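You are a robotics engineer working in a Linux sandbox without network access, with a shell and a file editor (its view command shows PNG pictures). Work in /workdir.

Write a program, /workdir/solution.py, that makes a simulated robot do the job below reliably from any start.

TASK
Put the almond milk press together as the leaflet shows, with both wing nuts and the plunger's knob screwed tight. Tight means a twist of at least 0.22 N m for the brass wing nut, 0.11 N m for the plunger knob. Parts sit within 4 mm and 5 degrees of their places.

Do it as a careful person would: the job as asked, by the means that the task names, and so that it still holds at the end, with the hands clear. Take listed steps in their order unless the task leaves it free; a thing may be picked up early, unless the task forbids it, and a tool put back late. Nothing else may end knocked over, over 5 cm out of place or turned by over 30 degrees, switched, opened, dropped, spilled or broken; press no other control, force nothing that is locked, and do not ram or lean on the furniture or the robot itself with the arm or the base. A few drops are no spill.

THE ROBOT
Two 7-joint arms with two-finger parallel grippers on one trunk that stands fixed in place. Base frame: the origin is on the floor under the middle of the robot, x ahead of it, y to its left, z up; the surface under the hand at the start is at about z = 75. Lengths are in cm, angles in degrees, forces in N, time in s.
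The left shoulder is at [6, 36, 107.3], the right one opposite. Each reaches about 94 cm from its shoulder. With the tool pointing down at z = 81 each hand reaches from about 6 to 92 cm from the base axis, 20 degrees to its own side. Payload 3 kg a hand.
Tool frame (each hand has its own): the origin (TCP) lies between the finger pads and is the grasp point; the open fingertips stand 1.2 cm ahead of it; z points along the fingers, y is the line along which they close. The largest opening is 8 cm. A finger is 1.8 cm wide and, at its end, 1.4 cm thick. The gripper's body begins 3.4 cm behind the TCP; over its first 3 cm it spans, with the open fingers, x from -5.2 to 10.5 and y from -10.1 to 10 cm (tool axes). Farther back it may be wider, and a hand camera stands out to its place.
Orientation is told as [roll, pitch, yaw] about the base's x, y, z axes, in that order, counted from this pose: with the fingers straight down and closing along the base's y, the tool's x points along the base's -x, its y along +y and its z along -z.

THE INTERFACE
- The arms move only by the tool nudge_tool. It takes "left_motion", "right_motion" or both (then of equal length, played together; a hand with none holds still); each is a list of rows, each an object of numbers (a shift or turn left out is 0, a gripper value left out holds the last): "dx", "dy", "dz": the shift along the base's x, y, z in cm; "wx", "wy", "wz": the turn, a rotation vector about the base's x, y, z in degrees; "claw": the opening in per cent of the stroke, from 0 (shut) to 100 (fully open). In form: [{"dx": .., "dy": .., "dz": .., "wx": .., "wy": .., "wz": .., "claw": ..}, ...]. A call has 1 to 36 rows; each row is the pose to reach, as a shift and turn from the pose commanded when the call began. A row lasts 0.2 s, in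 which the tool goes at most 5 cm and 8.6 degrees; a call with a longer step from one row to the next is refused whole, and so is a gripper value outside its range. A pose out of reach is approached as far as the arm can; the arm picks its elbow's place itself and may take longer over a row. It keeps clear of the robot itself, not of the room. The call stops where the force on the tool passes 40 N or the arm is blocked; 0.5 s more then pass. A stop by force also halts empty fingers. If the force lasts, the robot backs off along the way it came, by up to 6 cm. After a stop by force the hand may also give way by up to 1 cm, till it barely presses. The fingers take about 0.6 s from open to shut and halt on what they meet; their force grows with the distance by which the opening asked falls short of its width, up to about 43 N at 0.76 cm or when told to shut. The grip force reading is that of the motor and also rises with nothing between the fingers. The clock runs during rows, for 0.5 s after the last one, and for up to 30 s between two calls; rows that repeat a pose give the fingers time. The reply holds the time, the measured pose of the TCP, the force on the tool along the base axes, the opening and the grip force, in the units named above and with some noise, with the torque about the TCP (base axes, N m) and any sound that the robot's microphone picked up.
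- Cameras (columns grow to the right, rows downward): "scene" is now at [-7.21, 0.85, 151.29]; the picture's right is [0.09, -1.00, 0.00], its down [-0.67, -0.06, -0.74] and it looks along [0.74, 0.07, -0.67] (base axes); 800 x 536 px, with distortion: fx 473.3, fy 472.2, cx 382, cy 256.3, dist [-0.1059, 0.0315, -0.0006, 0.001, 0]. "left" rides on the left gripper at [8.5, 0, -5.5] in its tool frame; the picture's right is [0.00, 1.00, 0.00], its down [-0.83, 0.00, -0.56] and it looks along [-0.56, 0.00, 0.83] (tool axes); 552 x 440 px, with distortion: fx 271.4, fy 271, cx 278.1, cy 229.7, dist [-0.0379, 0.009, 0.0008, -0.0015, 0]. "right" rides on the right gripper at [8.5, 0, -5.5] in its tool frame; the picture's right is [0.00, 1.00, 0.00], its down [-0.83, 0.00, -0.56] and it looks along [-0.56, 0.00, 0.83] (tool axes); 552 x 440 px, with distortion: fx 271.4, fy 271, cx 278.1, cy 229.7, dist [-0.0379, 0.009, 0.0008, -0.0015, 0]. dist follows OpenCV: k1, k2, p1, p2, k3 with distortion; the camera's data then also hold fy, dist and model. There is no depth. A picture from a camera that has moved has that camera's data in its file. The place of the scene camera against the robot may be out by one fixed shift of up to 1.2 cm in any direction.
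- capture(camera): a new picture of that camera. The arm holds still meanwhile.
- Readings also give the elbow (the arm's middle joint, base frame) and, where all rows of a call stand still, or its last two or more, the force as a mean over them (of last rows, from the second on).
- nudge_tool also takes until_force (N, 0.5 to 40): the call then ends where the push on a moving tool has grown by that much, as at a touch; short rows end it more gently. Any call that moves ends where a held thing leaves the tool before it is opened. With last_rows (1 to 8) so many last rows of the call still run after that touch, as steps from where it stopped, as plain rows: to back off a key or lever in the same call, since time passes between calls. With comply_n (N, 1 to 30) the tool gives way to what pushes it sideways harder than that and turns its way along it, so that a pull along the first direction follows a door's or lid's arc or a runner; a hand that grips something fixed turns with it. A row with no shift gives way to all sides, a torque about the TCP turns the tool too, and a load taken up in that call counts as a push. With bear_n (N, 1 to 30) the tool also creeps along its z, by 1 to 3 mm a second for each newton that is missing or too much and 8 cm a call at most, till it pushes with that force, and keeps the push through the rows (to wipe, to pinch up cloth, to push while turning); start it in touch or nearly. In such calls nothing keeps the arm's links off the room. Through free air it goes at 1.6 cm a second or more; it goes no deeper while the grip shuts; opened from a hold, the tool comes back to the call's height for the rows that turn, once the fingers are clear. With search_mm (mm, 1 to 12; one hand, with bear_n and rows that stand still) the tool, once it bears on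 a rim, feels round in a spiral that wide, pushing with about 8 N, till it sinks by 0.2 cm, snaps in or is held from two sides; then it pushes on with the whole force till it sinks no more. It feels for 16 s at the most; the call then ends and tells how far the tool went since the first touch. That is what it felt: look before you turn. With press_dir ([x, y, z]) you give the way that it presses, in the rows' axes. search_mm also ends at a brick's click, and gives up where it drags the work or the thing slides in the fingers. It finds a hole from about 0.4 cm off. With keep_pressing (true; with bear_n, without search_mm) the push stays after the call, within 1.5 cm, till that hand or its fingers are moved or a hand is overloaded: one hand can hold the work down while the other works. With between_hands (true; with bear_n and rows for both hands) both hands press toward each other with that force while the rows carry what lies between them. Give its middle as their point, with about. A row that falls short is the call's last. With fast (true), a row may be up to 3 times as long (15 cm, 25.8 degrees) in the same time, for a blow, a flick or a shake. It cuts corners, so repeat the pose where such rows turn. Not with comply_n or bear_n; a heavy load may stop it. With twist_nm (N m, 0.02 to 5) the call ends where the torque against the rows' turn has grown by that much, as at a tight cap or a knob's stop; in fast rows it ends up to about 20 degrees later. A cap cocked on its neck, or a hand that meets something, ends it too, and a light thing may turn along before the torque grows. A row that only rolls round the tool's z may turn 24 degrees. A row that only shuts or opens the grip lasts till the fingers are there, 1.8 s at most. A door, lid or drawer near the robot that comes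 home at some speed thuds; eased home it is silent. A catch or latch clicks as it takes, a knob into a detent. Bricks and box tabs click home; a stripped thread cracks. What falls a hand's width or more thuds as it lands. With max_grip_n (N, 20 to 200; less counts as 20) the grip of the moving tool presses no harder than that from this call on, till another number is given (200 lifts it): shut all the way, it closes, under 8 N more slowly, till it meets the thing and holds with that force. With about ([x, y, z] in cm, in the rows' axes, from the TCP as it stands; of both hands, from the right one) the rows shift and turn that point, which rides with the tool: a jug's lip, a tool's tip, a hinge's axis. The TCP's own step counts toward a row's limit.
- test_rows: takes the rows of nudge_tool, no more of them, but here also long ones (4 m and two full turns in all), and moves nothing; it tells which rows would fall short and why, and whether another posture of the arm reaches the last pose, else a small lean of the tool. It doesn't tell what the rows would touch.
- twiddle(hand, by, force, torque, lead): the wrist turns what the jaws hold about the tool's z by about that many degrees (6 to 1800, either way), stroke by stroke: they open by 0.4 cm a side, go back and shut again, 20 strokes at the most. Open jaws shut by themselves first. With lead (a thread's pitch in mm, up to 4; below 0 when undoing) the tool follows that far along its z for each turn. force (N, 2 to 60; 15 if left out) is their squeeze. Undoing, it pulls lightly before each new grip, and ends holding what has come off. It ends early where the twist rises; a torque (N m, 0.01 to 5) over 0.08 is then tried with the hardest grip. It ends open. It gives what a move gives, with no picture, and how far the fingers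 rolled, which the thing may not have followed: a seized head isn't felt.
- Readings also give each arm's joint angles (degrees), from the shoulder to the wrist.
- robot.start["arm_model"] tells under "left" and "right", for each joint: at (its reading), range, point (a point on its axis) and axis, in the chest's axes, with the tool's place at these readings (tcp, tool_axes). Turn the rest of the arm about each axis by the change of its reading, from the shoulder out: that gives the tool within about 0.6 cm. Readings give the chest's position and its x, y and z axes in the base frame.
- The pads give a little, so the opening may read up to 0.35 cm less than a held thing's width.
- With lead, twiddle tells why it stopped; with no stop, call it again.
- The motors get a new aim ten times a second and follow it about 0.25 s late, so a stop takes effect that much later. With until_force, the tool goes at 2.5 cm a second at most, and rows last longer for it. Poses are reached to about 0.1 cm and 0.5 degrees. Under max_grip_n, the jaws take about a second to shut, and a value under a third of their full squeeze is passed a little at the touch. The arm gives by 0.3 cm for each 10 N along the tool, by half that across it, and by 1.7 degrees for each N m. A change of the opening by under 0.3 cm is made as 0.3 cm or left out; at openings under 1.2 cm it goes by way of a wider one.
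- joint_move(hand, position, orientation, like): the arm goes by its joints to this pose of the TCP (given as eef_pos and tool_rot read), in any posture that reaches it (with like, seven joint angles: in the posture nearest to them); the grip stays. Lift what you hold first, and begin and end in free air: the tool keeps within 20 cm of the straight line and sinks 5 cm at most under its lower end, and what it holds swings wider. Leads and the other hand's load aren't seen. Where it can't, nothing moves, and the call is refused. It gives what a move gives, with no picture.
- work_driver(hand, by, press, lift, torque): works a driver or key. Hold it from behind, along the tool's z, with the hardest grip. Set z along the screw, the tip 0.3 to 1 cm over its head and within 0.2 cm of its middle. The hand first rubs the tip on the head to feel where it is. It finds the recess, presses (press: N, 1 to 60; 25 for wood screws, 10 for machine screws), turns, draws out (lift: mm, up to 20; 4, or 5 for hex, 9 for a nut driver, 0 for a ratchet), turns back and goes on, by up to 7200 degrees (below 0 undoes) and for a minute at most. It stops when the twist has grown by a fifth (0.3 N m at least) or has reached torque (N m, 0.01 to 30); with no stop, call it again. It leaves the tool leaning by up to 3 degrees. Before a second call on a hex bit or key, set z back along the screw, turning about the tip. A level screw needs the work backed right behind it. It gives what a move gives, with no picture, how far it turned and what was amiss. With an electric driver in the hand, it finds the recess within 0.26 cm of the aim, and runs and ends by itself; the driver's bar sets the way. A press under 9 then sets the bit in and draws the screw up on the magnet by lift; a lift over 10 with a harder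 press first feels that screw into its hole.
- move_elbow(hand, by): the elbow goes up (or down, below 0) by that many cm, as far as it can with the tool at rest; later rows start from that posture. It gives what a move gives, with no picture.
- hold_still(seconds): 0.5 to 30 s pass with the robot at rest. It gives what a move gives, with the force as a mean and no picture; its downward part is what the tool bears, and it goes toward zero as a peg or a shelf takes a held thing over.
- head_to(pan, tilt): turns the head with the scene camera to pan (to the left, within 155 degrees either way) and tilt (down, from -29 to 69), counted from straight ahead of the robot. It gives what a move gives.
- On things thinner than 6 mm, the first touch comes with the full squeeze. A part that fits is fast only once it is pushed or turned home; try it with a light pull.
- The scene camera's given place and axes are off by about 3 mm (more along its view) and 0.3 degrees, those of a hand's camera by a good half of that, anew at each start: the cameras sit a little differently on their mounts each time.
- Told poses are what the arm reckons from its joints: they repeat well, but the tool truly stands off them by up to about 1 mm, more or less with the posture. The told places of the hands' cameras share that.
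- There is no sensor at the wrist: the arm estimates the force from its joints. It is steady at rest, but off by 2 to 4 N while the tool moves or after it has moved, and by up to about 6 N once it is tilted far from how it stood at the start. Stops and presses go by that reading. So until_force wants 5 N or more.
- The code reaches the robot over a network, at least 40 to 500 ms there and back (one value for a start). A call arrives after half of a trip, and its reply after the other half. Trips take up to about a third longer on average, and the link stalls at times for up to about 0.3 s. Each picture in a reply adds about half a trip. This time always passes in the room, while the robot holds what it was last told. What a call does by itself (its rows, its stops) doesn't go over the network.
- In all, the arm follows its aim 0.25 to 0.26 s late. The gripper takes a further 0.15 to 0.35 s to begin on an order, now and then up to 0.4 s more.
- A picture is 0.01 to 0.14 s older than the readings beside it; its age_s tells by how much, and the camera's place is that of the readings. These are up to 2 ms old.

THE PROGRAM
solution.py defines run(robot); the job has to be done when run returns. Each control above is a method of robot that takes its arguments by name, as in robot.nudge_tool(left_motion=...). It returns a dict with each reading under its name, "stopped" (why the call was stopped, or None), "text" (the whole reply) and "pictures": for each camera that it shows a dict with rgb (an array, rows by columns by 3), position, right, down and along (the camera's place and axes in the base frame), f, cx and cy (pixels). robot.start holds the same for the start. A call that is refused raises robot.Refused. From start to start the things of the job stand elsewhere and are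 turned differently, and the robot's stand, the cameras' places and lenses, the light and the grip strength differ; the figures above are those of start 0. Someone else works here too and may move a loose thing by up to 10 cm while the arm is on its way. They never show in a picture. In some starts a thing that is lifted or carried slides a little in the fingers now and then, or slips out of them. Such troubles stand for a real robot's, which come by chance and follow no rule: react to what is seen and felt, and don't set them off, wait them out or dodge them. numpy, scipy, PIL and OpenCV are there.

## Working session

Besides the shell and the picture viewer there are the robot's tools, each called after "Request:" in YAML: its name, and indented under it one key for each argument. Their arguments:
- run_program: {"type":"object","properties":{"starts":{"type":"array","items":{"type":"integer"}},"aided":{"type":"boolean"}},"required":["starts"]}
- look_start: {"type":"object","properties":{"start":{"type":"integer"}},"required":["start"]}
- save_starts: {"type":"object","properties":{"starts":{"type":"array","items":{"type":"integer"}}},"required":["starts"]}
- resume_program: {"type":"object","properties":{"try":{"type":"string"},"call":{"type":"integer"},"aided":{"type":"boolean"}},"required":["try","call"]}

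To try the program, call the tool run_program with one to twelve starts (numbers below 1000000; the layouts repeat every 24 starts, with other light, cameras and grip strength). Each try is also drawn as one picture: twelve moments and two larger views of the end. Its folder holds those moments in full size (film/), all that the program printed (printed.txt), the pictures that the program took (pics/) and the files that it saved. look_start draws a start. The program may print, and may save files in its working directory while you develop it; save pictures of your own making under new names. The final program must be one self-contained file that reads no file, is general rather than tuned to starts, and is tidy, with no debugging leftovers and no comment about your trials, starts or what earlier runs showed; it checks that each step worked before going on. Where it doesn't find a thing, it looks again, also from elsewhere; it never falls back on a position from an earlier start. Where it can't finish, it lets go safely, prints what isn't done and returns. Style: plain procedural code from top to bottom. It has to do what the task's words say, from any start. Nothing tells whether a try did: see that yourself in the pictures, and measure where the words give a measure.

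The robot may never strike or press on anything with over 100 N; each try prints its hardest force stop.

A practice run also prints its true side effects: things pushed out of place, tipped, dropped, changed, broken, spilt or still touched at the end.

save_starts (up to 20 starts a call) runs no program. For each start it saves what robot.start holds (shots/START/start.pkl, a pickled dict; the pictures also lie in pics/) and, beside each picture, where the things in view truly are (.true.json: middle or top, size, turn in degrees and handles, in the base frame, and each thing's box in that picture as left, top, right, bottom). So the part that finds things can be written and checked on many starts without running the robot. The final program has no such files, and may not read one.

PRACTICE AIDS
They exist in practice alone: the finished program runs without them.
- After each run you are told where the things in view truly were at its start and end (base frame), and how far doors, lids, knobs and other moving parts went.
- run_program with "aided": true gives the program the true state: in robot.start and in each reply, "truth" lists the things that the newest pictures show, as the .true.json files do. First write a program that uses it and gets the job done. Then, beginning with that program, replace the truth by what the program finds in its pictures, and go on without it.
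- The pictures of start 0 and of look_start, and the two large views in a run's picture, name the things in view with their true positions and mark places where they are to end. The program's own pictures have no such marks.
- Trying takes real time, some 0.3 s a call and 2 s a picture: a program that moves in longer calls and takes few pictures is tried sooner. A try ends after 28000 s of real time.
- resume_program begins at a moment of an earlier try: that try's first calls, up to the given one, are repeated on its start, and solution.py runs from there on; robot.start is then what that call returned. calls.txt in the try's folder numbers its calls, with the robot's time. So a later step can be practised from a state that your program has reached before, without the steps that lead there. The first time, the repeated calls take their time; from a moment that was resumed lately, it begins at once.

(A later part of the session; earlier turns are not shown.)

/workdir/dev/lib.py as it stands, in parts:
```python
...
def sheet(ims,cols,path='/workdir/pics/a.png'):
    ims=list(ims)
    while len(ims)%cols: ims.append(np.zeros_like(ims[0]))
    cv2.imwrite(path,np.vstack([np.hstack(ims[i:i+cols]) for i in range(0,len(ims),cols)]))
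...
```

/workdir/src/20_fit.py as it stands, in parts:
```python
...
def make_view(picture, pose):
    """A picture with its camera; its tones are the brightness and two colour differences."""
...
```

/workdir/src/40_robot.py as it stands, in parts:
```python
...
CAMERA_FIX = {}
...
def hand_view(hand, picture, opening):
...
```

```bash
cd /workdir; cat $(ls -d runs/* | tail -1)/printed.txt | cut -c1-330
```

```text
calib left 0.9343914793579652 [ 0.17  0.05 -0.08  0.13 -0.   -0.09]
calib right 0.9699276487146166 [ 0.15 -0.11 -0.07  0.11  0.   -0.06]
== bowl left cost 0.2517891911282189 lean 12 [  8.  12. -58.] [  8.  12. -88.]
err [-0.02 -0.08 -0.1   0.11 -0.08 -0.07]
bowl gripped t 19.7 p [70.93 19.99 80.24] F [0.3, 0.2, 1.3] M [-0.05, -0.11, -0.2] w 0.36 g 34.7 stop None []
bowl lifted t 21.2 p [70.91 19.92 84.07] F [1.8, -1.7, -1.0] M [0.15, 0.09, -0.22] w 0.36 g 34.6 stop None []
err [-0.03 -0.   -0.01 -0.25  0.54 -0.2 ]
bowl hover t 28.4 p [64.57 -0.07 82.44] F [0.2, 0.1, -1.4] M [-0.13, -0.02, -0.36] w 0.36 g 34.7 stop None []
bowl down t 30.2 p [64.62 -0.14 81.43] F [2.0, -0.3, 0.9] M [-0.07, 0.13, -0.17] w 0.36 g 35.0 stop stopped in row 5 (left hand): the force on the tool changed by as much as was asked; the commanded pose now lies on the row's line, as far along as the tool got []
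   short by 0.495558641850252
[('press base', [70.0, 0.0, 84.0], 0), ('milk bowl', [70.0, 0.0, 79.4], 0)]
== stand right cost 1.8888566123104686 lean 0 [  0.   0. 122.] [ 0.  0. 60.]
err [ 0.04 -0.01  0.02  0.04  0.14  0.13]
stand gripped t 52.6 p [55.36  4.11 76.48] F [1.0, -0.9, -1.9] M [0.1, 0.15, 0.1] w 0.72 g 35.4 stop None []
stand lifted t 54.2 p [55.4   4.   80.49] F [1.7, -0.6, -1.4] M [0.06, 0.1, -0.12] w 0.72 g 35.3 stop None []
err [ 0.08  0.02  0.05 -0.11  0.25  0.04]
stand hover t 61.5 p [69.92 -0.02 83.45] F [1.4, -0.9, -2.1] M [0.11, 0.07, 0.05] w 0.72 g 35.2 stop None []
stand down t 64.5 p [70.05  0.06 79.12] F [1.3, -1.9, 0.6] M [0.09, 0.05, 0.07] w 0.72 g 34.7 stop stopped in row 11 (right hand): the force on the tool changed by as much as was asked; the commanded pose now lies on the row's line, as far along as the tool got []
   short by 0.6228663197650235
[('press base', [70.0, 0.0, 84.0], 0), ('milk bowl', [70.0, 0.0, 79.4], 0), ('white sieve stand', [70.1, 0.1, 78.6], 0)]
== disc right cost 2.057319858855078 lean 12 [ 0. 12.  0.] [  0.  12. 120.]
err [ 0.02  0.08 -0.06 -0.05  0.04 -0.04]
disc gripped t 77.8 p [ 56.15 -39.39  77.89] F [1.2, -0.5, -1.1] M [-0.13, 0.36, -0.19] w 1.29 g 34.9 stop None []
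disc lifted t 79.2 p [ 56.16 -39.26  81.81] F [0.4, -0.3, -2.4] M [-0.09, 0.05, -0.21] w 1.29 g 34.6 stop None []
err [-0.04  0.03  0.07 -0.09 -0.25  0.27]
disc hover t 88.7 p [70.01  0.03 83.69] F [0.9, -0.8, -2.0] M [-0.09, 0.04, 0.01] w 1.29 g 35.3 stop None []
disc down t 91.1 p [70.04  0.08 80.76] F [0.7, -0.9, -1.1] M [0.04, -0.06, 0.04] w 1.29 g 35.3 stop stopped in row 8 (right hand): the force on the tool changed by as much as was asked; the commanded pose now lies on the row's line, as far along as the tool got []
   short by 0.5136732340602066
[('press base', [70.0, 0.0, 84.0], 0), ('milk bowl', [70.0, 0.0, 79.4], 0), ('white sieve stand', [70.1, 0.1, 78.6], 0), ('sieve disc', [70.2, 0.0, 79.6], 0)]
== cylinder right cost 0.7663480463861571 lean 0 [  0.   0. 105.] [ 0.  0. 75.]
err [-0.04  0.02  0.01  0.09 -0.24 -0.17]
cylinder gripped t 101.8 p [ 78.59 -11.69  81.97] F [1.1, -1.0, -0.5] M [-0.12, 0.23, 0.16] w 0.38 g 35.1 stop None []
cylinder lifted t 103.3 p [ 78.52 -11.69  86.  ] F [0.9, -0.5, -2.6] M [-0.14, 0.13, -0.14] w 0.38 g 34.2 stop None []
err [ 0.   -0.    0.03  0.2   0.23 -0.17]
cylinder hover t 110.0 p [66.37  0.97 89.08] F [1.1, -1.7, -2.0] M [0.11, 0.25, 0.06] w 0.38 g 35.2 stop None []
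cylinder down t 112.6 p [66.35  1.02 85.99] F [1.6, -0.4, -1.4] M [-0.12, 0.25, 0.17] w 0.38 g 34.6 stop stopped in row 8 (right hand): the force on the tool changed by as much as was asked; the commanded pose now lies on the row's line, as far along as the tool got []
   short by 0.3900456742724998
[('press base', [70.0, 0.0, 84.0], 0), ('milk bowl', [70.0, 0.0, 79.4], 0), ('white sieve stand', [70.1, 0.1, 78.6], 0), ('sieve disc', [70.1, 0.0, 79.6], 0), ('perforated cylinder', [70.0, 0.1, 82.7], 0)]
== plunger right cost 1.1328096193827986 lean 0 [0. 0. 0.] [  0.   0. -30.]
err [ 0.02  0.04 -0.07  0.35  0.07 -0.19]
plunger gripped t 124.0 p [ 79.38 -34.06  90.71] F [1.4, -1.9, -0.2] M [0.16, 0.17, -0.05] w 1.01 g 35.1 stop None []
plunger lifted t 125.4 p [ 79.33 -34.01  94.59] F [0.9, -1.3, -3.2] M [0.11, -0.03, 0.01] w 1.01 g 35.4 stop None []
err [ 0.07  0.03 -0.07  0.03 -0.26  0.2 ]
plunger hover t 132.9 p [ 69.93  -0.03 101.82] F [0.4, -2.0, -2.9] M [0.1, 0.02, -0.01] w 1.01 g 35.4 stop None []
plunger down t 137.4 p [70.02  0.03 93.69] F [1.8, 0.7, -0.1] M [-0.32, 0.21, 0.02] w 1.01 g 35.0 stop stopped in row 19 (right hand): the force on the tool changed by as much as was asked; the commanded pose now lies on the row's line, as far along as the tool got []
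   short by 0.44216479104187556
[('press base', [70.0, 0.0, 84.0], 0), ('milk bowl', [70.0, 0.0, 79.4], 0), ('white sieve stand', [70.1, 0.1, 78.6], 0), ('sieve disc', [70.1, 0.0, 79.6], 0), ('perforated cylinder', [70.0, 0.1, 82.7], 0), ('plunger', [70.1, 0.0, 87.4], 0)]
== sleeve 2 right cost 1.2167587118762841 lean 0 [0. 0. 0.] [  0.   0. -30.]
err [-0.02 -0.02 -0.01  0.02 -0.26 -0.09]
sleeve 2 gripped t 148.8 p [ 68.32 -30.03  88.31] F [1.2, -0.3, -0.6] M [-0.06, 0.11, -0.02] w 1.69 g 34.8 stop None []
sleeve 2 lifted t 150.1 p [ 68.27 -29.99  92.31] F [0.6, -0.9, -1.4] M [-0.02, 0.05, 0.0] w 1.69 g 35.1 stop None []
err [-0.02  0.    0.04  0.39  0.42  0.02]
sleeve 2 hover t 156.4 p [ 70.01  -7.8  106.26] F [0.6, -1.1, -1.1] M [-0.01, 0.06, 0.09] w 1.69 g 35.4 stop None []
sleeve 2 down t 164.4 p [69.95 -7.78 90.09] F [1.1, -0.2, 0.3] M [-0.01, 0.06, 0.22] w 1.69 g 34.4 stop None []
   short by -0.006884574065310289
[('press base', [70.0, 0.0, 84.0], 0), ('milk bowl', [70.0, 0.0, 79.4], 0), ('white sieve stand', [70.1, 0.1, 78.6], 0), ('sieve disc', [70.1, 0.0, 79.6], 0), ('perforated cylinder', [70.0, 0.1, 82.7], 0), ('plunger', [70.1, 0.0, 87.4], 0), ('black spacer sleeve', [70.0, -7.7, 83.6], 0)]
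== sleeve 1 left cost 1.1980843507644339 lean 0 [0. 0. 0.] [  0.   0. -90.]
err [-0.05 -0.1  -0.   -0.11  0.05  0.22]
sleeve 1 gripped t 182.4 p [71.85 33.11 88.3 ] F [-0.5, -0.1, 0.9] M [0.08, -0.1, -0.06] w 1.69 g 34.9 stop None []
sleeve 1 lifted t 183.8 p [71.71 32.91 92.32] F [-0.4, -0.7, -0.7] M [0.06, -0.03, -0.25] w 1.69 g 34.8 stop None []
err [-0.03  0.   -0.02  0.1  -0.15  0.23]
sleeve 1 hover t 190.9 p [ 70.03   7.8  106.33] F [0.0, -0.7, 0.9] M [0.16, 0.02, -0.15] w 1.69 g 34.8 stop None []
sleeve 1 down t 198.9 p [69.92  7.74 90.13] F [1.3, -1.1, 0.8] M [0.1, -0.02, 0.03] w 1.69 g 34.5 stop None []
   short by 0.029966342481841934
[('press base', [70.0, 0.0, 84.0], 0), ('milk bowl', [70.0, 0.0, 79.4], 0), ('white sieve stand', [70.1, 0.1, 78.6], 0), ('sieve disc', [70.1, 0.0, 79.6], 0), ('perforated cylinder', [70.0, 0.1, 82.7], 0), ('plunger', [70.1, 0.0, 87.4], 0), ('black spacer sleeve', [70.1, 7.8, 83.6], 0), ('black spacer sleeve', [70.0, -7.7, 83.6]
== crossbar left cost 1.2207610474275423 lean 0 [0. 0. 0.] [  0.   0. -90.]
err [-0.04 -0.   -0.04  0.01 -0.12  0.23]
crossbar gripped t 211.0 p [72.55 40.5  77.48] F [0.3, -0.3, 0.1] M [0.16, -0.24, -0.22] w 3.55 g 34.3 stop None []
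crossbar lifted t 212.4 p [72.43 40.55 81.49] F [1.8, 0.6, -1.3] M [0.03, 0.09, -0.23] w 3.55 g 35.5 stop None []
err [-0.01  0.03 -0.   -0.19  0.16  0.32]
crossbar hover t 221.0 p [70.   -3.72 99.56] F [1.2, -2.3, -0.9] M [0.25, 0.03, -0.07] w 3.55 g 34.4 stop None []
crossbar down t 224.9 p [69.97 -3.69 93.08] F [0.6, 1.5, 0.4] M [-0.3, 0.08, 0.1] w 3.55 g 34.8 stop stopped in row 16 (left hand): the force on the tool changed by as much as was asked; the commanded pose now lies on the row's line, as far along as the tool got []
   short by 2.0273474235150672
[('press base', [70.0, 0.0, 84.0], 0), ('milk bowl', [70.0, 0.0, 79.4], 0), ('white sieve stand', [70.1, 0.1, 78.6], 0), ('sieve disc', [70.1, 0.0, 79.6], 0), ('perforated cylinder', [70.0, 0.1, 82.7], 0), ('plunger', [70.1, 0.0, 87.4], 0), ('walnut crossbar', [70.1, 0.1, 92.4], 0), ('black spacer sleeve', [70.1, 7.8, 83.6], 0),
```

```bash
cd /workdir/dev; cat >> lib.py <<'E'
def load_log(run):
    d=sorted(glob.glob(f'/workdir/runs/{run}*'))[-1]
    L=pickle.load(open(d+'/log.pkl','rb')); a,b=pickle.load(open(d+'/fix.pkl','rb')); CAMERA_FIX.update(a)
    for e in L: e['view']=hand_view(e['hand'],e['pic'],e['opening']) if e['hand']!='scene' else make_view(e['pic'],e['pose'])
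    return L
def raw(e,size=None):
    im=np.ascontiguousarray(e['pic']['rgb'][::-1,::-1,::-1] if e['hand']!='scene' else e['pic']['rgb'][...,::-1])
    im=cv2.resize(im,size or (552,440),interpolation=cv2.INTER_CUBIC); cv2.putText(im,e['tag'],(3,14),0,.5,(0,0,255),1); return im
E
python3 - <<'E'
from lib import *
L=load_log('008'); T={e['tag']:e for e in L}
sheet([raw(T[t],(480,383)) for t in ['bowl hover','stand hover','stand placed','disc placed','cylinder hover','plunger hover','sleeve 1 hover','crossbar hover','crossbar placed']],3)
sheet([raw(T['all'],(1104,880))],1,'../pics/b.png')
E
```

```text
(no output)
```

View /workdir/pics/a.png

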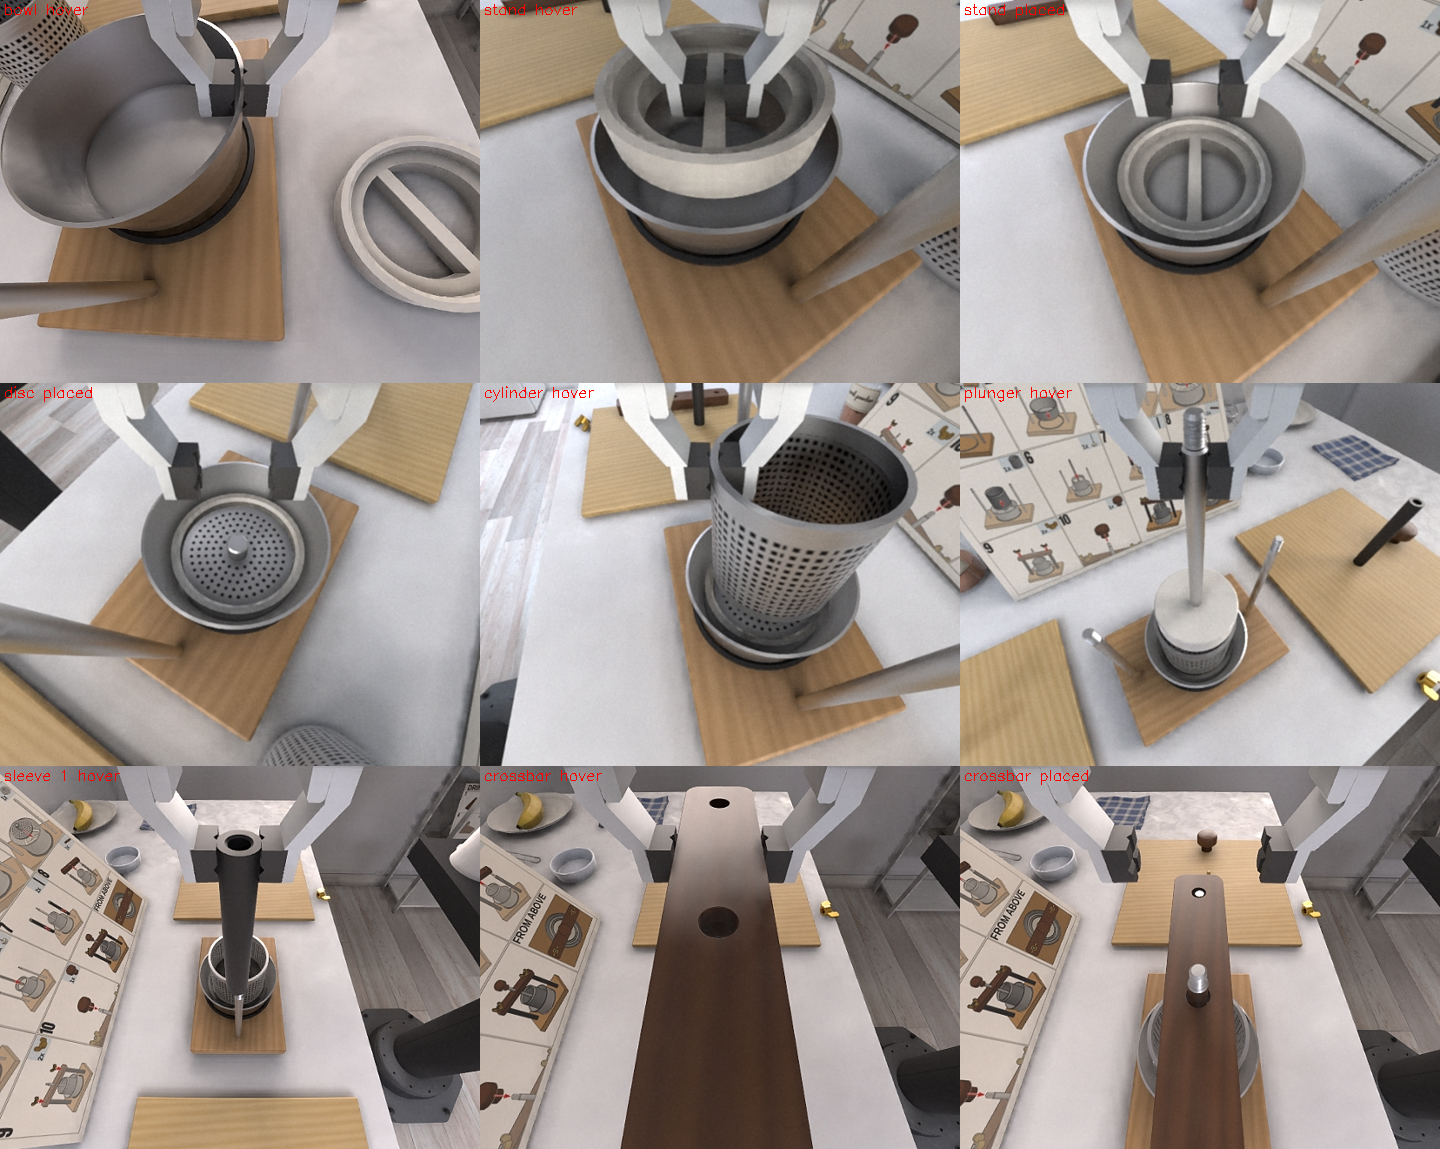

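View /workdir/pics/b.png

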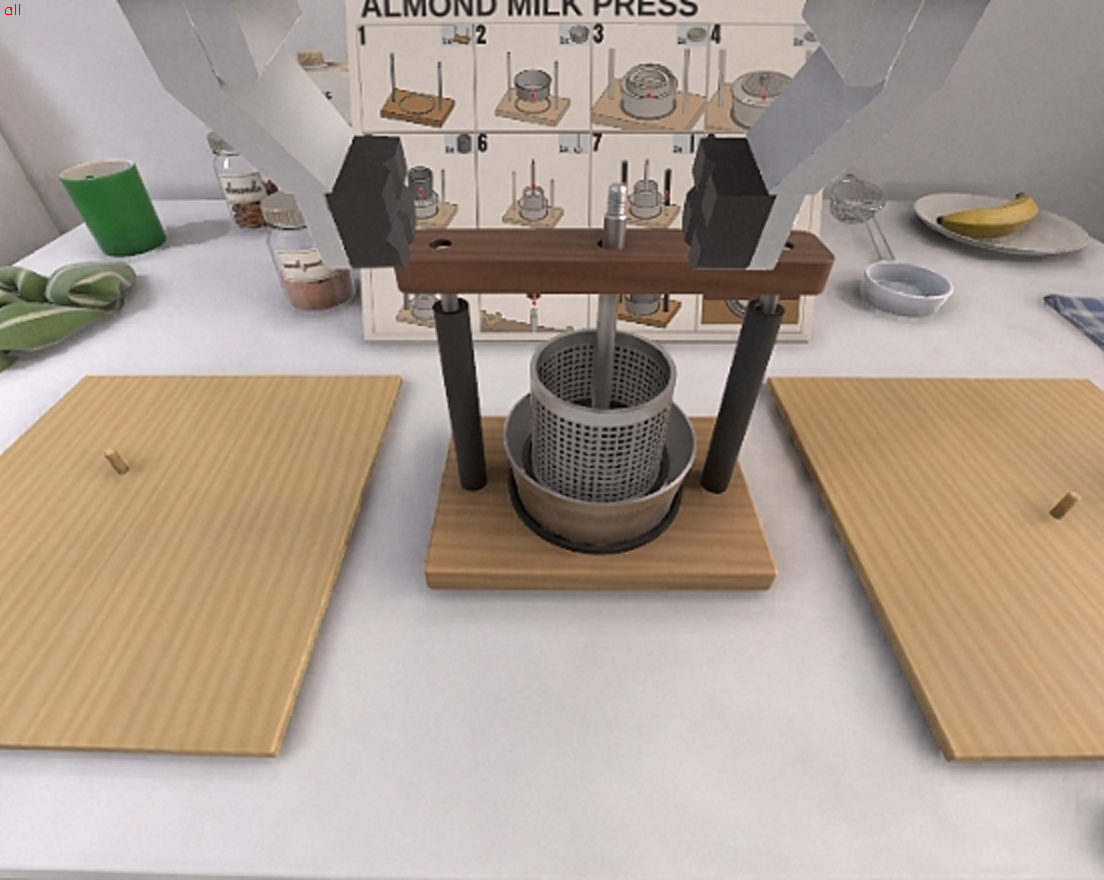

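```bash
cd /workdir && ls && ls src dev runs && wc -l src/*.py dev/*.py && cat src/00_head.py src/10_shapes.py
```

```text
dev
pics
runs
shots
solution.py
src
start0
dev:
base.py
build.sh
geo.py
lib.py
ortho.py
t1.py
t2.py
truth.py
x0.py
x1.py

runs:
002_start1
004_start6
005_start6
006_start6
007_start6
008_start6

src:
00_head.py
10_shapes.py
20_fit.py
30_arm.py
40_robot.py
50_plan.py
   71 src/00_head.py
  148 src/10_shapes.py
  140 src/20_fit.py
   77 src/30_arm.py
  119 src/40_robot.py
  142 src/50_plan.py
   35 dev/base.py
   24 dev/geo.py
   35 dev/lib.py
   15 dev/ortho.py
   11 dev/t1.py
   39 dev/t2.py
   14 dev/truth.py
   54 dev/x0.py
   47 dev/x1.py
  971 total
"""Puts the almond milk press together.

Each part is found in the pictures by fitting a model of its edges, is carried by a grasp that was
checked for reach and clearance, and is looked at again in its place. Lengths are in cm, angles in
degrees, and a pose is a 4 x 4 matrix in the base frame.
"""
import itertools

import cv2
import numpy as np
from scipy.spatial.transform import Rotation

HANDS = ("left", "right")
X, Y, Z = np.eye(3)


# ---------------------------------------------------------------- poses

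def pose_at(place=(0, 0, 0), axes=np.eye(3)):
    pose = np.eye(4)
    pose[:3, :3], pose[:3, 3] = axes, place
    return pose


def shift(x=0.0, y=0.0, z=0.0):
    return pose_at((x, y, z))


def turn(axis, angle=1.0):
    """A turn by angle about a unit axis, or by a rotation vector alone."""
    return pose_at(axes=cv2.Rodrigues(np.radians(angle) * np.asarray(axis, float))[0])


def inverse(pose):
    return np.linalg.inv(pose)


def apply(pose, points):
    return np.asarray(points, float) @ pose[:3, :3].T + pose[:3, 3]


def unit(vectors):
    return vectors / np.maximum(np.linalg.norm(vectors, axis=-1, keepdims=True), 1e-9)


def turn_between(a, b):
    """The rotation vector, in base axes, that leads from pose a to pose b."""
    return Rotation.from_matrix(b[:3, :3] @ a[:3, :3].T).as_rotvec(degrees=True)


def angle_between(u, v):
    return float(np.degrees(np.arccos(np.clip(unit(u) @ unit(v), -1, 1))))


def tilt_of(pose):
    return angle_between(pose[:3, 2], Z)


def heading_of(vector):
    return float(np.degrees(np.arctan2(vector[1], vector[0])))


def turned_about(pose, rotation, point):
    """The pose after a turn (in base axes) about a point."""
    return pose_at(point) @ rotation @ pose_at(-np.asarray(point, float)) @ pose


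def aligning(u, v):
    """The smallest turn that brings direction u onto direction v."""
    axis = np.cross(u, v)
    return turn(unit(axis) if np.linalg.norm(axis) > 1e-6 else X, angle_between(u, v))


# ---------------------------------------------------------------- shapes of the parts

FIELD_STEP = 0.04


def outline_field(outline):
    """The signed distance from a flat outline, as a table."""
    corner = outline.min(0) - 1.5
    width, height = np.ceil((outline.max(0) + 1.5 - corner) / FIELD_STEP).astype(int)
    mask = np.zeros((height, width), np.uint8)
    cv2.fillPoly(mask, [np.round((outline - corner) / FIELD_STEP * 16).astype(np.int32)], 1, shift=4)
    outside = cv2.distanceTransform(1 - mask, cv2.DIST_L2, 5)
    inside = cv2.distanceTransform(mask, cv2.DIST_L2, 5)
    return dict(corner=corner, field=(outside - inside + mask) * FIELD_STEP)


def outline_sides(outline):
    """Each side of an anticlockwise outline: its ends, its outward normal and the normal before it."""
    ends = np.roll(outline, -1, 0)
    along = unit(ends - outline)
    normals = np.c_[along[:, 1], -along[:, 0]]
    return zip(outline, ends, normals, np.roll(normals, 1, 0))


def spread(a, b, step):
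    count = max(1, int(round(np.linalg.norm(np.subtract(b, a)) / step)))
    return a + np.subtract(b, a) * ((np.arange(count) + 0.5) / count)[:, None]


def edge_rows(points, tangents, normals_a, normals_b, sharp):
    """Edge samples: place, direction, the normals of the faces that meet, and whether it is a crease."""
    columns = np.broadcast_arrays(points, tangents, normals_a, normals_b)
    return np.c_[np.concatenate(columns, -1).reshape(-1, 12), np.full(columns[0].size // 3, float(sharp))]


def lathed(profile, step, frame=np.eye(4)):
    """A body of revolution from its anticlockwise (radius, height) profile."""
    profile = np.array(profile, float)

    def swept(flat, angles):
        flat = np.reshape(flat, (-1, 1, 2))
        return np.stack(np.broadcast_arrays(flat[..., 0] * np.cos(angles), flat[..., 0] * np.sin(angles),
                                            flat[..., 1]), -1)

    edges, meridians = [], np.radians(np.arange(0, 360, 10))
    for a, b, normal, before in outline_sides(profile):
        if a[0] > 0:
            around = np.linspace(0, 2 * np.pi, max(12, int(2 * np.pi * a[0] / step)), endpoint=False)
            edges.append(edge_rows(swept(a, around), swept((1, 0), around + np.pi / 2), swept(normal, around),
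                                   swept(before, around), normal @ before < 0.6))
        if normal[0] > 0.1:
            edges.append(edge_rows(swept(spread(a, b, step), meridians), swept(unit(b - a), meridians),
                                   swept(normal, meridians - np.pi / 36), swept(normal, meridians + np.pi / 36), False))
    across_axis = np.where(profile[:, :1] == 0, profile - (1, 0), profile)
    return dict(outline_field(across_axis), frame=frame, thickness=None, edges=np.vstack(edges))


def slab(outline, thickness, step, frame=np.eye(4)):
    """An anticlockwise outline in the xy plane, drawn up along z."""
    outline, edges = np.array(outline, float), []
    for a, b, normal, before in outline_sides(outline):
        for height, face in ((0, -Z), (thickness, Z)):
            edges.append(edge_rows(spread(np.r_[a, height], np.r_[b, height], step), unit(np.r_[b - a, 0]),
                                   np.r_[normal, 0], face, True))
        edges.append(edge_rows(spread(np.r_[a, 0], np.r_[a, thickness], step), Z, np.r_[normal, 0],
                               np.r_[before, 0], normal @ before < 0.6))
    return dict(outline_field(outline), frame=frame, thickness=thickness, edges=np.vstack(edges))


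def rectangle(length, width, bevel=0.0):
    x, y = length / 2, width / 2
    if not bevel:
        return [(x, -y), (x, y), (-x, y), (-x, -y)]
    half = [(x - bevel, -y), (x - 0.3 * bevel, 0.3 * bevel - y), (x, bevel - y),
            (x, y - bevel), (x - 0.3 * bevel, y - 0.3 * bevel), (x - bevel, y)]
    return half + [(-u, -v) for u, v in half]


def hole_rim(x, height, radius, face):
    around = np.linspace(0, 2 * np.pi, 14, endpoint=False)
    outward = np.c_[np.cos(around), np.sin(around), 0 * around]
    return edge_rows((x, 0, height) + radius * outward, np.cross(Z, outward), face, face, True)


def shape(solids, marks=()):
    """Joins solids, and edges that are only drawn on them, into the shape of a part."""
    edges = list(marks)
    for solid in solids:
        rows = solid["edges"].copy()
        rows[:, :12] = (rows[:, :12].reshape(-1, 3) @ solid["frame"][:3, :3].T).reshape(-1, 12)
        rows[:, :3] += solid["frame"][:3, 3]
        edges.append(rows)
    edges = np.vstack(edges)
    middle = (edges[:, :3].min(0) + edges[:, :3].max(0)) / 2
    return dict(solids=solids, edges=edges, middle=middle, radius=np.linalg.norm(edges[:, :3] - middle, axis=1).max())


def distance_to(kind, pose, points):
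    """The signed distance of points from a part."""
    nearest = np.inf
    for solid in SHAPES[kind]["solids"]:
        local = apply(inverse(pose @ solid["frame"]), points)
        round_body = solid["thickness"] is None
        flat = np.stack([np.hypot(local[..., 0], local[..., 1]), local[..., 2]], -1) if round_body else local[..., :2]
        cell = (flat - solid["corner"]) / FIELD_STEP
        within = np.clip(cell, 0, np.array(solid["field"].shape[::-1]) - 1)
        index = (within + 0.5).astype(int)
        gap = solid["field"][index[..., 1], index[..., 0]]
        beyond = np.abs(cell - within) * FIELD_STEP
        gap = np.where(beyond.any(-1), np.hypot(beyond.max(-1) + gap, beyond.min(-1)), gap)
        if not round_body:
            over = np.abs(local[..., 2] - solid["thickness"] / 2) - solid["thickness"] / 2
            gap = np.where((gap > 0) & (over > 0), np.hypot(gap, over), np.maximum(gap, over))
        nearest = np.minimum(nearest, gap)
    return nearest


# Each part's frame has its origin under its middle and z up as it is built in. x runs along the
# line of the posts, the stand's bar, the crossbar and the wings.
POST_X = 7.8
BASE_TOP = 1.8
POST_TOP = 18.0
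POST = [(0, BASE_TOP), (0.4, BASE_TOP), (0.4, POST_TOP - 0.3), (0.25, POST_TOP), (0, POST_TOP)]
WING = [(0.7, 0.4), (1.7, 0.72), (1.85, 1.7), (1.78, 1.98), (1.58, 2.1), (1.02, 2.1), (0.7, 1.1)]
WING_FRAME = turn(X, 90) @ shift(z=-0.2)

SHAPES = dict(
    base=shape([slab(rectangle(20, 13.5), BASE_TOP, 0.9),
                lathed([(5.25, BASE_TOP), (5.55, BASE_TOP), (5.55, BASE_TOP + 0.4), (5.25, BASE_TOP + 0.4)], 0.9),
                lathed(POST, 0.7, shift(POST_X)), lathed(POST, 0.7, shift(-POST_X))]),
    bowl=shape([lathed([(0, 0), (4.95, 0), (5.6, 4.5), (5.42, 4.5), (4.8, 0.2), (0, 0.2)], 0.6)]),
    stand=shape([lathed([(3, 0), (4.5, 0), (4.5, 2), (3.98, 2), (3.98, 1.4), (3, 1.4)], 0.6),
                 slab(rectangle(5.9, 0.8), 1.4, 0.4)]),
    disc=shape([lathed([(0, 0), (3.85, 0), (3.85, 0.2), (0.65, 0.2), (0.65, 1.45), (0.5, 1.6), (0, 1.6)], 0.3)]),
    cylinder=shape([lathed([(3.65, 0), (3.85, 0), (3.85, 6.8), (3.9, 7.4), (3.65, 7.4)], 0.5)]),
    plunger=shape([lathed([(0, 0), (3.5, 0), (3.5, 2), (0.5, 2), (0.5, 15.3), (0.4, 15.4), (0.4, 16.5), (0.25, 16.8),
                           (0, 16.8)], 0.5)]),
    sleeve=shape([lathed([(0.47, 0), (0.85, 0), (0.85, 12.8), (0.47, 12.8)], 0.35)]),
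    crossbar=shape([slab(rectangle(19.6, 3.6, 0.7), 1.6, 0.6)],
                   [hole_rim(x, height, radius, face) for x, radius in ((-POST_X, 0.48), (0, 0.6), (POST_X, 0.48))
                    for height, face in ((0, -Z), (1.6, Z))]),
    nut=shape([lathed([(0.42, 0), (0.8, 0), (0.8, 1.1), (0.42, 1.1)], 0.15),
               slab(WING, 0.4, 0.15, WING_FRAME), slab(WING, 0.4, 0.15, turn(Z, 180) @ WING_FRAME)]),
    knob=shape([lathed([(0, 0), (1.1, 0), (1.1, 1.3), (1.8, 1.7), (2, 2.2), (2, 3.1), (1.6, 3.5), (0, 3.6)], 0.25)]),
    board=shape([slab(rectangle(28, 29), 1.0, 1.5)]),
)
```

```bash
cd /workdir && cat src/20_fit.py src/30_arm.py
```

```text
# ---------------------------------------------------------------- fitting shapes to pictures

def to_pixels(view, points):
    local = apply(view["inverse"], points)
    flat = local[..., :2] / np.maximum(local[..., 2:], 0.1)
    x, y = np.moveaxis(np.clip(flat, -1.6, 1.6), -1, 0)
    k1, k2, p1, p2, k3 = view["dist"]
    r2 = x * x + y * y
    scale = 1 + r2 * (k1 + r2 * (k2 + r2 * k3))
    return np.stack([x * scale + 2 * p1 * x * y + p2 * (r2 + 2 * x * x),
                     y * scale + 2 * p2 * x * y + p1 * (r2 + 2 * y * y)], -1) * view["focal"] + view["centre"]


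def to_level(view, pixels, height):
    """Where the rays through pixels meet a level plane."""
    flat = (np.asarray(pixels, float).reshape(-1, 1, 2) - view["centre"]) / view["focal"]
    flat = cv2.undistortPoints(flat, np.eye(3), view["dist"])[:, 0]
    rays = np.c_[flat, np.ones(len(flat))] @ view["pose"][:3, :3].T
    eye = view["pose"][:3, 3]
    return eye + rays * ((height - eye[2]) / np.minimum(rays[:, 2], -1e-3))[:, None]


def sample(image, pixels):
    flat = np.reshape(pixels, (-1, pixels.shape[-2], 2)).astype(np.float32)
    values = cv2.remap(image, flat, None, cv2.INTER_LINEAR, borderMode=cv2.BORDER_REPLICATE)
    return values.reshape(pixels.shape[:-1] + image.shape[2:])


def make_view(picture, pose):
    """A picture with its camera; its tones are the brightness and two colour differences."""
    red, green, blue = np.moveaxis(cv2.GaussianBlur(picture["rgb"].astype(np.float32), (0, 0), 0.6), -1, 0)
    tones = np.dstack([(red + green + blue) / 3, red - blue, 1.5 * (red - green)]) / np.percentile(green, 75)
    height, width = red.shape
    free = np.zeros((height, width), np.float32)
    free[3:-3, 3:-3] = 1
    return dict(rgb=picture["rgb"], tones=tones, free=free, pose=pose, inverse=inverse(pose),
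                focal=np.array([picture["f"], picture.get("fy", picture["f"])]),
                centre=np.array([picture["cx"], picture["cy"]]), dist=np.array(picture.get("dist", np.zeros(5)), float))


def hidden_by(kind, pose, points, eye):
    """Which points a part hides from the eye."""
    middle, radius = apply(pose, SHAPES[kind]["middle"]), SHAPES[kind]["radius"]
    rays = unit(eye - points)
    nearest = np.sum((middle - points) * rays, 1)
    half = np.sqrt(np.maximum(radius ** 2 - np.sum((middle - points) ** 2, 1) + nearest ** 2, 0))
    travelled, end = np.maximum(nearest - half, 0.12), nearest + half
    hidden = np.zeros(len(points), bool)
    going = np.flatnonzero((half > 0) & (travelled < end))
    while len(going):
        gap = distance_to(kind, pose, points[going] + rays[going] * travelled[going, None])
        hidden[going] = gap < -0.03
        travelled[going] += np.maximum(gap, 0.1)
        going = going[~hidden[going] & (travelled[going] < end[going])]
    return hidden


def facing_edges(kind, pose, eye):
    """The creases and outlines of a part that face the eye."""
    edges = SHAPES[kind]["edges"]
    toward = apply(inverse(pose), eye) - edges[:, :3]
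    front_a, front_b = np.sum(edges[:, 6:9] * toward, 1) > 0, np.sum(edges[:, 9:12] * toward, 1) > 0
    return edges[(front_a != front_b) | (front_a & (edges[:, 12] > 0))]


def seen_edges(kind, pose, view, others=()):
    """The edge samples that a view shows, given the other parts about."""
    eye = view["pose"][:3, 3]
    edges = facing_edges(kind, pose, eye)
    if len(edges):
        edges = edges[sample(view["free"], to_pixels(view, apply(pose, edges[:, :3]))) > 0.99]
    for other, other_pose in [(kind, pose), *others]:
        lifted = apply(pose, edges[:, :3] + 0.04 * (edges[:, 6:9] + edges[:, 9:12]))
        edges = edges[~hidden_by(other, other_pose, lifted, eye)]
    return edges


def edge_pixels(view, pose, edges):
    """The pixels of edge samples, and the picture's directions along and across them."""
    pixels = to_pixels(view, apply(pose, edges[:, :3]))
    along = unit(to_pixels(view, apply(pose, edges[:, :3] + 0.02 * edges[:, 3:6])) - pixels)
    return pixels, along, along[:, ::-1] * (1, -1)


def nearest_edges(view, pixels, along, across, reach):
    """For each sample, how far across it the picture's edge lies, and how strong that is."""
    steps = np.arange(-np.ceil(reach) - 1, np.ceil(reach) + 1.1, 0.5)
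    line = pixels[:, None] + across[:, None] * steps[:, None]
    tones = sum(sample(view["tones"], line + side * along[:, None]) for side in (-1.2, 0, 1.2)) / 3
    slope = np.linalg.norm(tones[:, 2:] - tones[:, :-2], axis=-1)
    before, here, after = slope[:, :-2], slope[:, 1:-1], slope[:, 2:]
    steps = steps[2:-2]
    merit = np.sqrt(here) * np.exp(-0.5 * (steps / (0.7 * reach)) ** 2) * ((here >= before) & (here > after))
    best = np.arange(len(pixels)), merit.argmax(1)
    bend = np.maximum(2 * here[best] - before[best] - after[best], 1e-6)
    offset = steps[best[1]] + np.clip(0.25 * (after[best] - before[best]) / bend, -0.25, 0.25)
    return offset, here[best] * (merit[best] > 0)


def edge_support(view, pose, edges):
    """From 0 to 1 for each sample: whether the picture has an edge there that runs the same way."""
    pixels, along, across = edge_pixels(view, pose, edges)
    offset, strength = nearest_edges(view, pixels, along, across, 1.5)
    found = pixels + offset[:, None] * across
    lengthwise = np.linalg.norm(sample(view["tones"], found + along) - sample(view["tones"], found - along), axis=-1) / 2
    clean = np.maximum(strength - 1.5 * lengthwise, 0)
    return clean ** 2 / (clean ** 2 + 0.02 ** 2) * np.exp(-0.5 * (offset / 0.9) ** 2)


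def fit(kind, pose, views, others=(), reaches=(6, 4, 2.5, 2, 1.5), slack=(2, 2, 2, 20, 20, 20), anchor=None):
    """Moves a pose until the part's edges lie on those of the pictures; gives the pose and a score from 0 to 1.

    slack tells how far the part is expected to lie from the anchor, along and about the base's axes.
    """
    anchor = pose if anchor is None else anchor
    middle = SHAPES[kind]["middle"]
    stiffness = 1 / (np.array(slack, float) * np.r_[np.ones(3), np.full(3, np.pi / 180)]) ** 2
    for number, reach in enumerate(np.repeat(reaches, 2)):
        if number % 4 == 0:
            seen = [(view, seen_edges(kind, pose, view, others)) for view in views]
            seen = [(view, edges) for view, edges in seen if len(edges) >= 8]
        if not seen:
            return pose, 0.0
        pivot = apply(pose, middle)
        normal = np.diag(stiffness)
        pull = stiffness * np.r_[apply(anchor, middle) - pivot, np.radians(turn_between(pose, anchor))]
        for view, edges in seen:
            pixels, along, across = edge_pixels(view, pose, edges)
            offset, strength = nearest_edges(view, pixels, along, across, reach)
            points = apply(pose, edges[:, :3])
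            by_shift = np.sum((to_pixels(view, points + 0.01 * np.eye(3)[:, None]) - pixels) * across, -1).T / 0.01
            rows = np.c_[by_shift, np.cross(points - pivot, by_shift)]
            weight = strength / (strength + 0.04) / (1 + (offset / (0.35 * reach)) ** 2) ** 2 / reach
            normal = normal + rows.T @ (rows * weight[:, None])
            pull = pull + rows.T @ (weight * offset)
        step = np.linalg.solve(normal, pull)
        pose = shift(*step[:3]) @ turned_about(pose, turn(np.degrees(step[3:])), pivot)
    return pose, float(np.concatenate([edge_support(view, pose, edges) for view, edges in seen]).mean())


# ---------------------------------------------------------------- the arm and the hand

DOWN = np.diag([-1.0, 1.0, -1.0, 1.0])
SIDE = dict(left=1, right=-1)
UPPER_ARM, FOREARM, WRIST_OFFSET, WRIST_TO_TCP = 32.66, 39.28, 8.8, 20.7
FULL_OPENING = 8.0


def balls(xs, ys, zs, radius):
    return np.array([(x, y, z, radius) for x in xs for y in ys for z in zs], float)


FINGER = np.vstack([balls((-0.6, 0, 0.6), (0.3, 1.1), (-0.3, 0.3, 0.9), 0.3), balls((-0.5, 0.5), (1.45,), (-1.4,), 0.5),
                    balls((-0.3, 0.3), (1.7,), (-2.6,), 0.8)])
HAND_BODY = np.vstack([balls((-1.1, 1.1), np.linspace(-9.3, 9.3, 14), (-4.3,), 0.9),
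                       balls((0,), np.linspace(-8.2, 8.2, 10), (-6.2, -9), 2.1),
                       balls((-4.8, -3.3), (-1.3, 0, 1.3), (-4.95, -6.3, -7.7), 0.5),
                       balls((9.1,), (0,), (-6.4,), 2.1), balls((4, 6), (0,), (-8.5,), 1.0),
                       balls((-2.2, 2.2), (-2.2, 2.2), (-12.5,), 1.7), balls((0,), (-7, 7), (-13,), 2.3),
                       balls((0,), (0,), (-15, -19, -23, -27), 4.7)])


def hand_balls(opening):
    """The hand as balls (x, y, z, radius) in the tool's frame."""
    finger = FINGER + (0, opening / 2, 0, 0)
    return np.vstack([finger, finger * (1, -1, 1, 1), HAND_BODY])


def posture(hand, poses):
    """How the arm stands, elbow up, for each of some tool poses."""
    shoulder = np.array([6, 36 * SIDE[hand], 107.3])
    pointing = poses[:, :3, 2]
    hub = poses[:, :3, 3] - WRIST_TO_TCP * pointing

    def square_to(vectors, axes):
        return unit(vectors - axes * np.sum(vectors * axes, 1, keepdims=True))

    def signed_angle(a, b, axes):
        return np.degrees(np.arctan2(np.sum(np.cross(a, b) * axes, 1), np.sum(a * b, 1)))

    outward = square_to(hub - shoulder + 20 * Z, pointing)
    for _ in range(8):
        wrist = hub - WRIST_OFFSET * outward
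        span = np.linalg.norm(wrist - shoulder, axis=1, keepdims=True)
        ahead = (wrist - shoulder) / span
        above = square_to(Z, ahead)
        cosine = np.clip((UPPER_ARM ** 2 + span ** 2 - FOREARM ** 2) / (2 * UPPER_ARM * span), -1, 1)
        elbow = shoulder + UPPER_ARM * (cosine * ahead + np.sqrt(1 - cosine ** 2) * above)
        hinge = np.cross(above, ahead)
        forearm = unit(unit(wrist - elbow) + 0.215 * np.cross(hinge, unit(wrist - elbow)))
        outward = unit(outward + 2 * square_to(forearm, pointing))
    bend_axis = np.cross(outward, pointing)
    roll = SIDE[hand] * signed_angle(-poses[:, :3, 0], outward, pointing)
    return dict(span=span[:, 0], wrist=wrist, forearm=forearm, inward=-SIDE[hand] * bend_axis,
                swing=signed_angle(hinge, bend_axis, forearm), bend=signed_angle(forearm, pointing, bend_axis),
                roll=(roll + 225) % 360 - 225)


def strain(hand, poses):
    """0 where the arm is at ease, 1 and more where it is out of reach or at a joint's limit."""
    arm = posture(hand, poses)
    return np.max([0 * arm["span"], (arm["span"] - 65) / 6.2, (34 - arm["span"]) / 8, (45 - arm["bend"]) / 25,
                   (arm["bend"] - 135) / 25, (np.abs(arm["swing"]) - 70) / 45, (np.abs(arm["roll"] + 45) - 110) / 40], 0)


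def arm_balls(hand, poses, opening):
    """The centres of the balls of hand, wrist and forearm for each pose, and their radii."""
    arm, local = posture(hand, poses), hand_balls(opening)
    links = np.array([(0, 0, 5.8), (0, 4, 5.8), (0, 8, 5.6), (8, 8, 5), (16, 6, 5.5), (24, 0, 6.5)])
    centres = (arm["wrist"][:, None] - links[:, :1] * arm["forearm"][:, None] + links[:, 1:2] * arm["inward"][:, None])
    return np.concatenate([carried(poses, local[:, :3]), centres], 1), np.r_[local[:, 3], links[:, 2]]


def carried(poses, points):
    return points @ poses[:, :3, :3].transpose(0, 2, 1) + poses[:, None, :3, 3]
```

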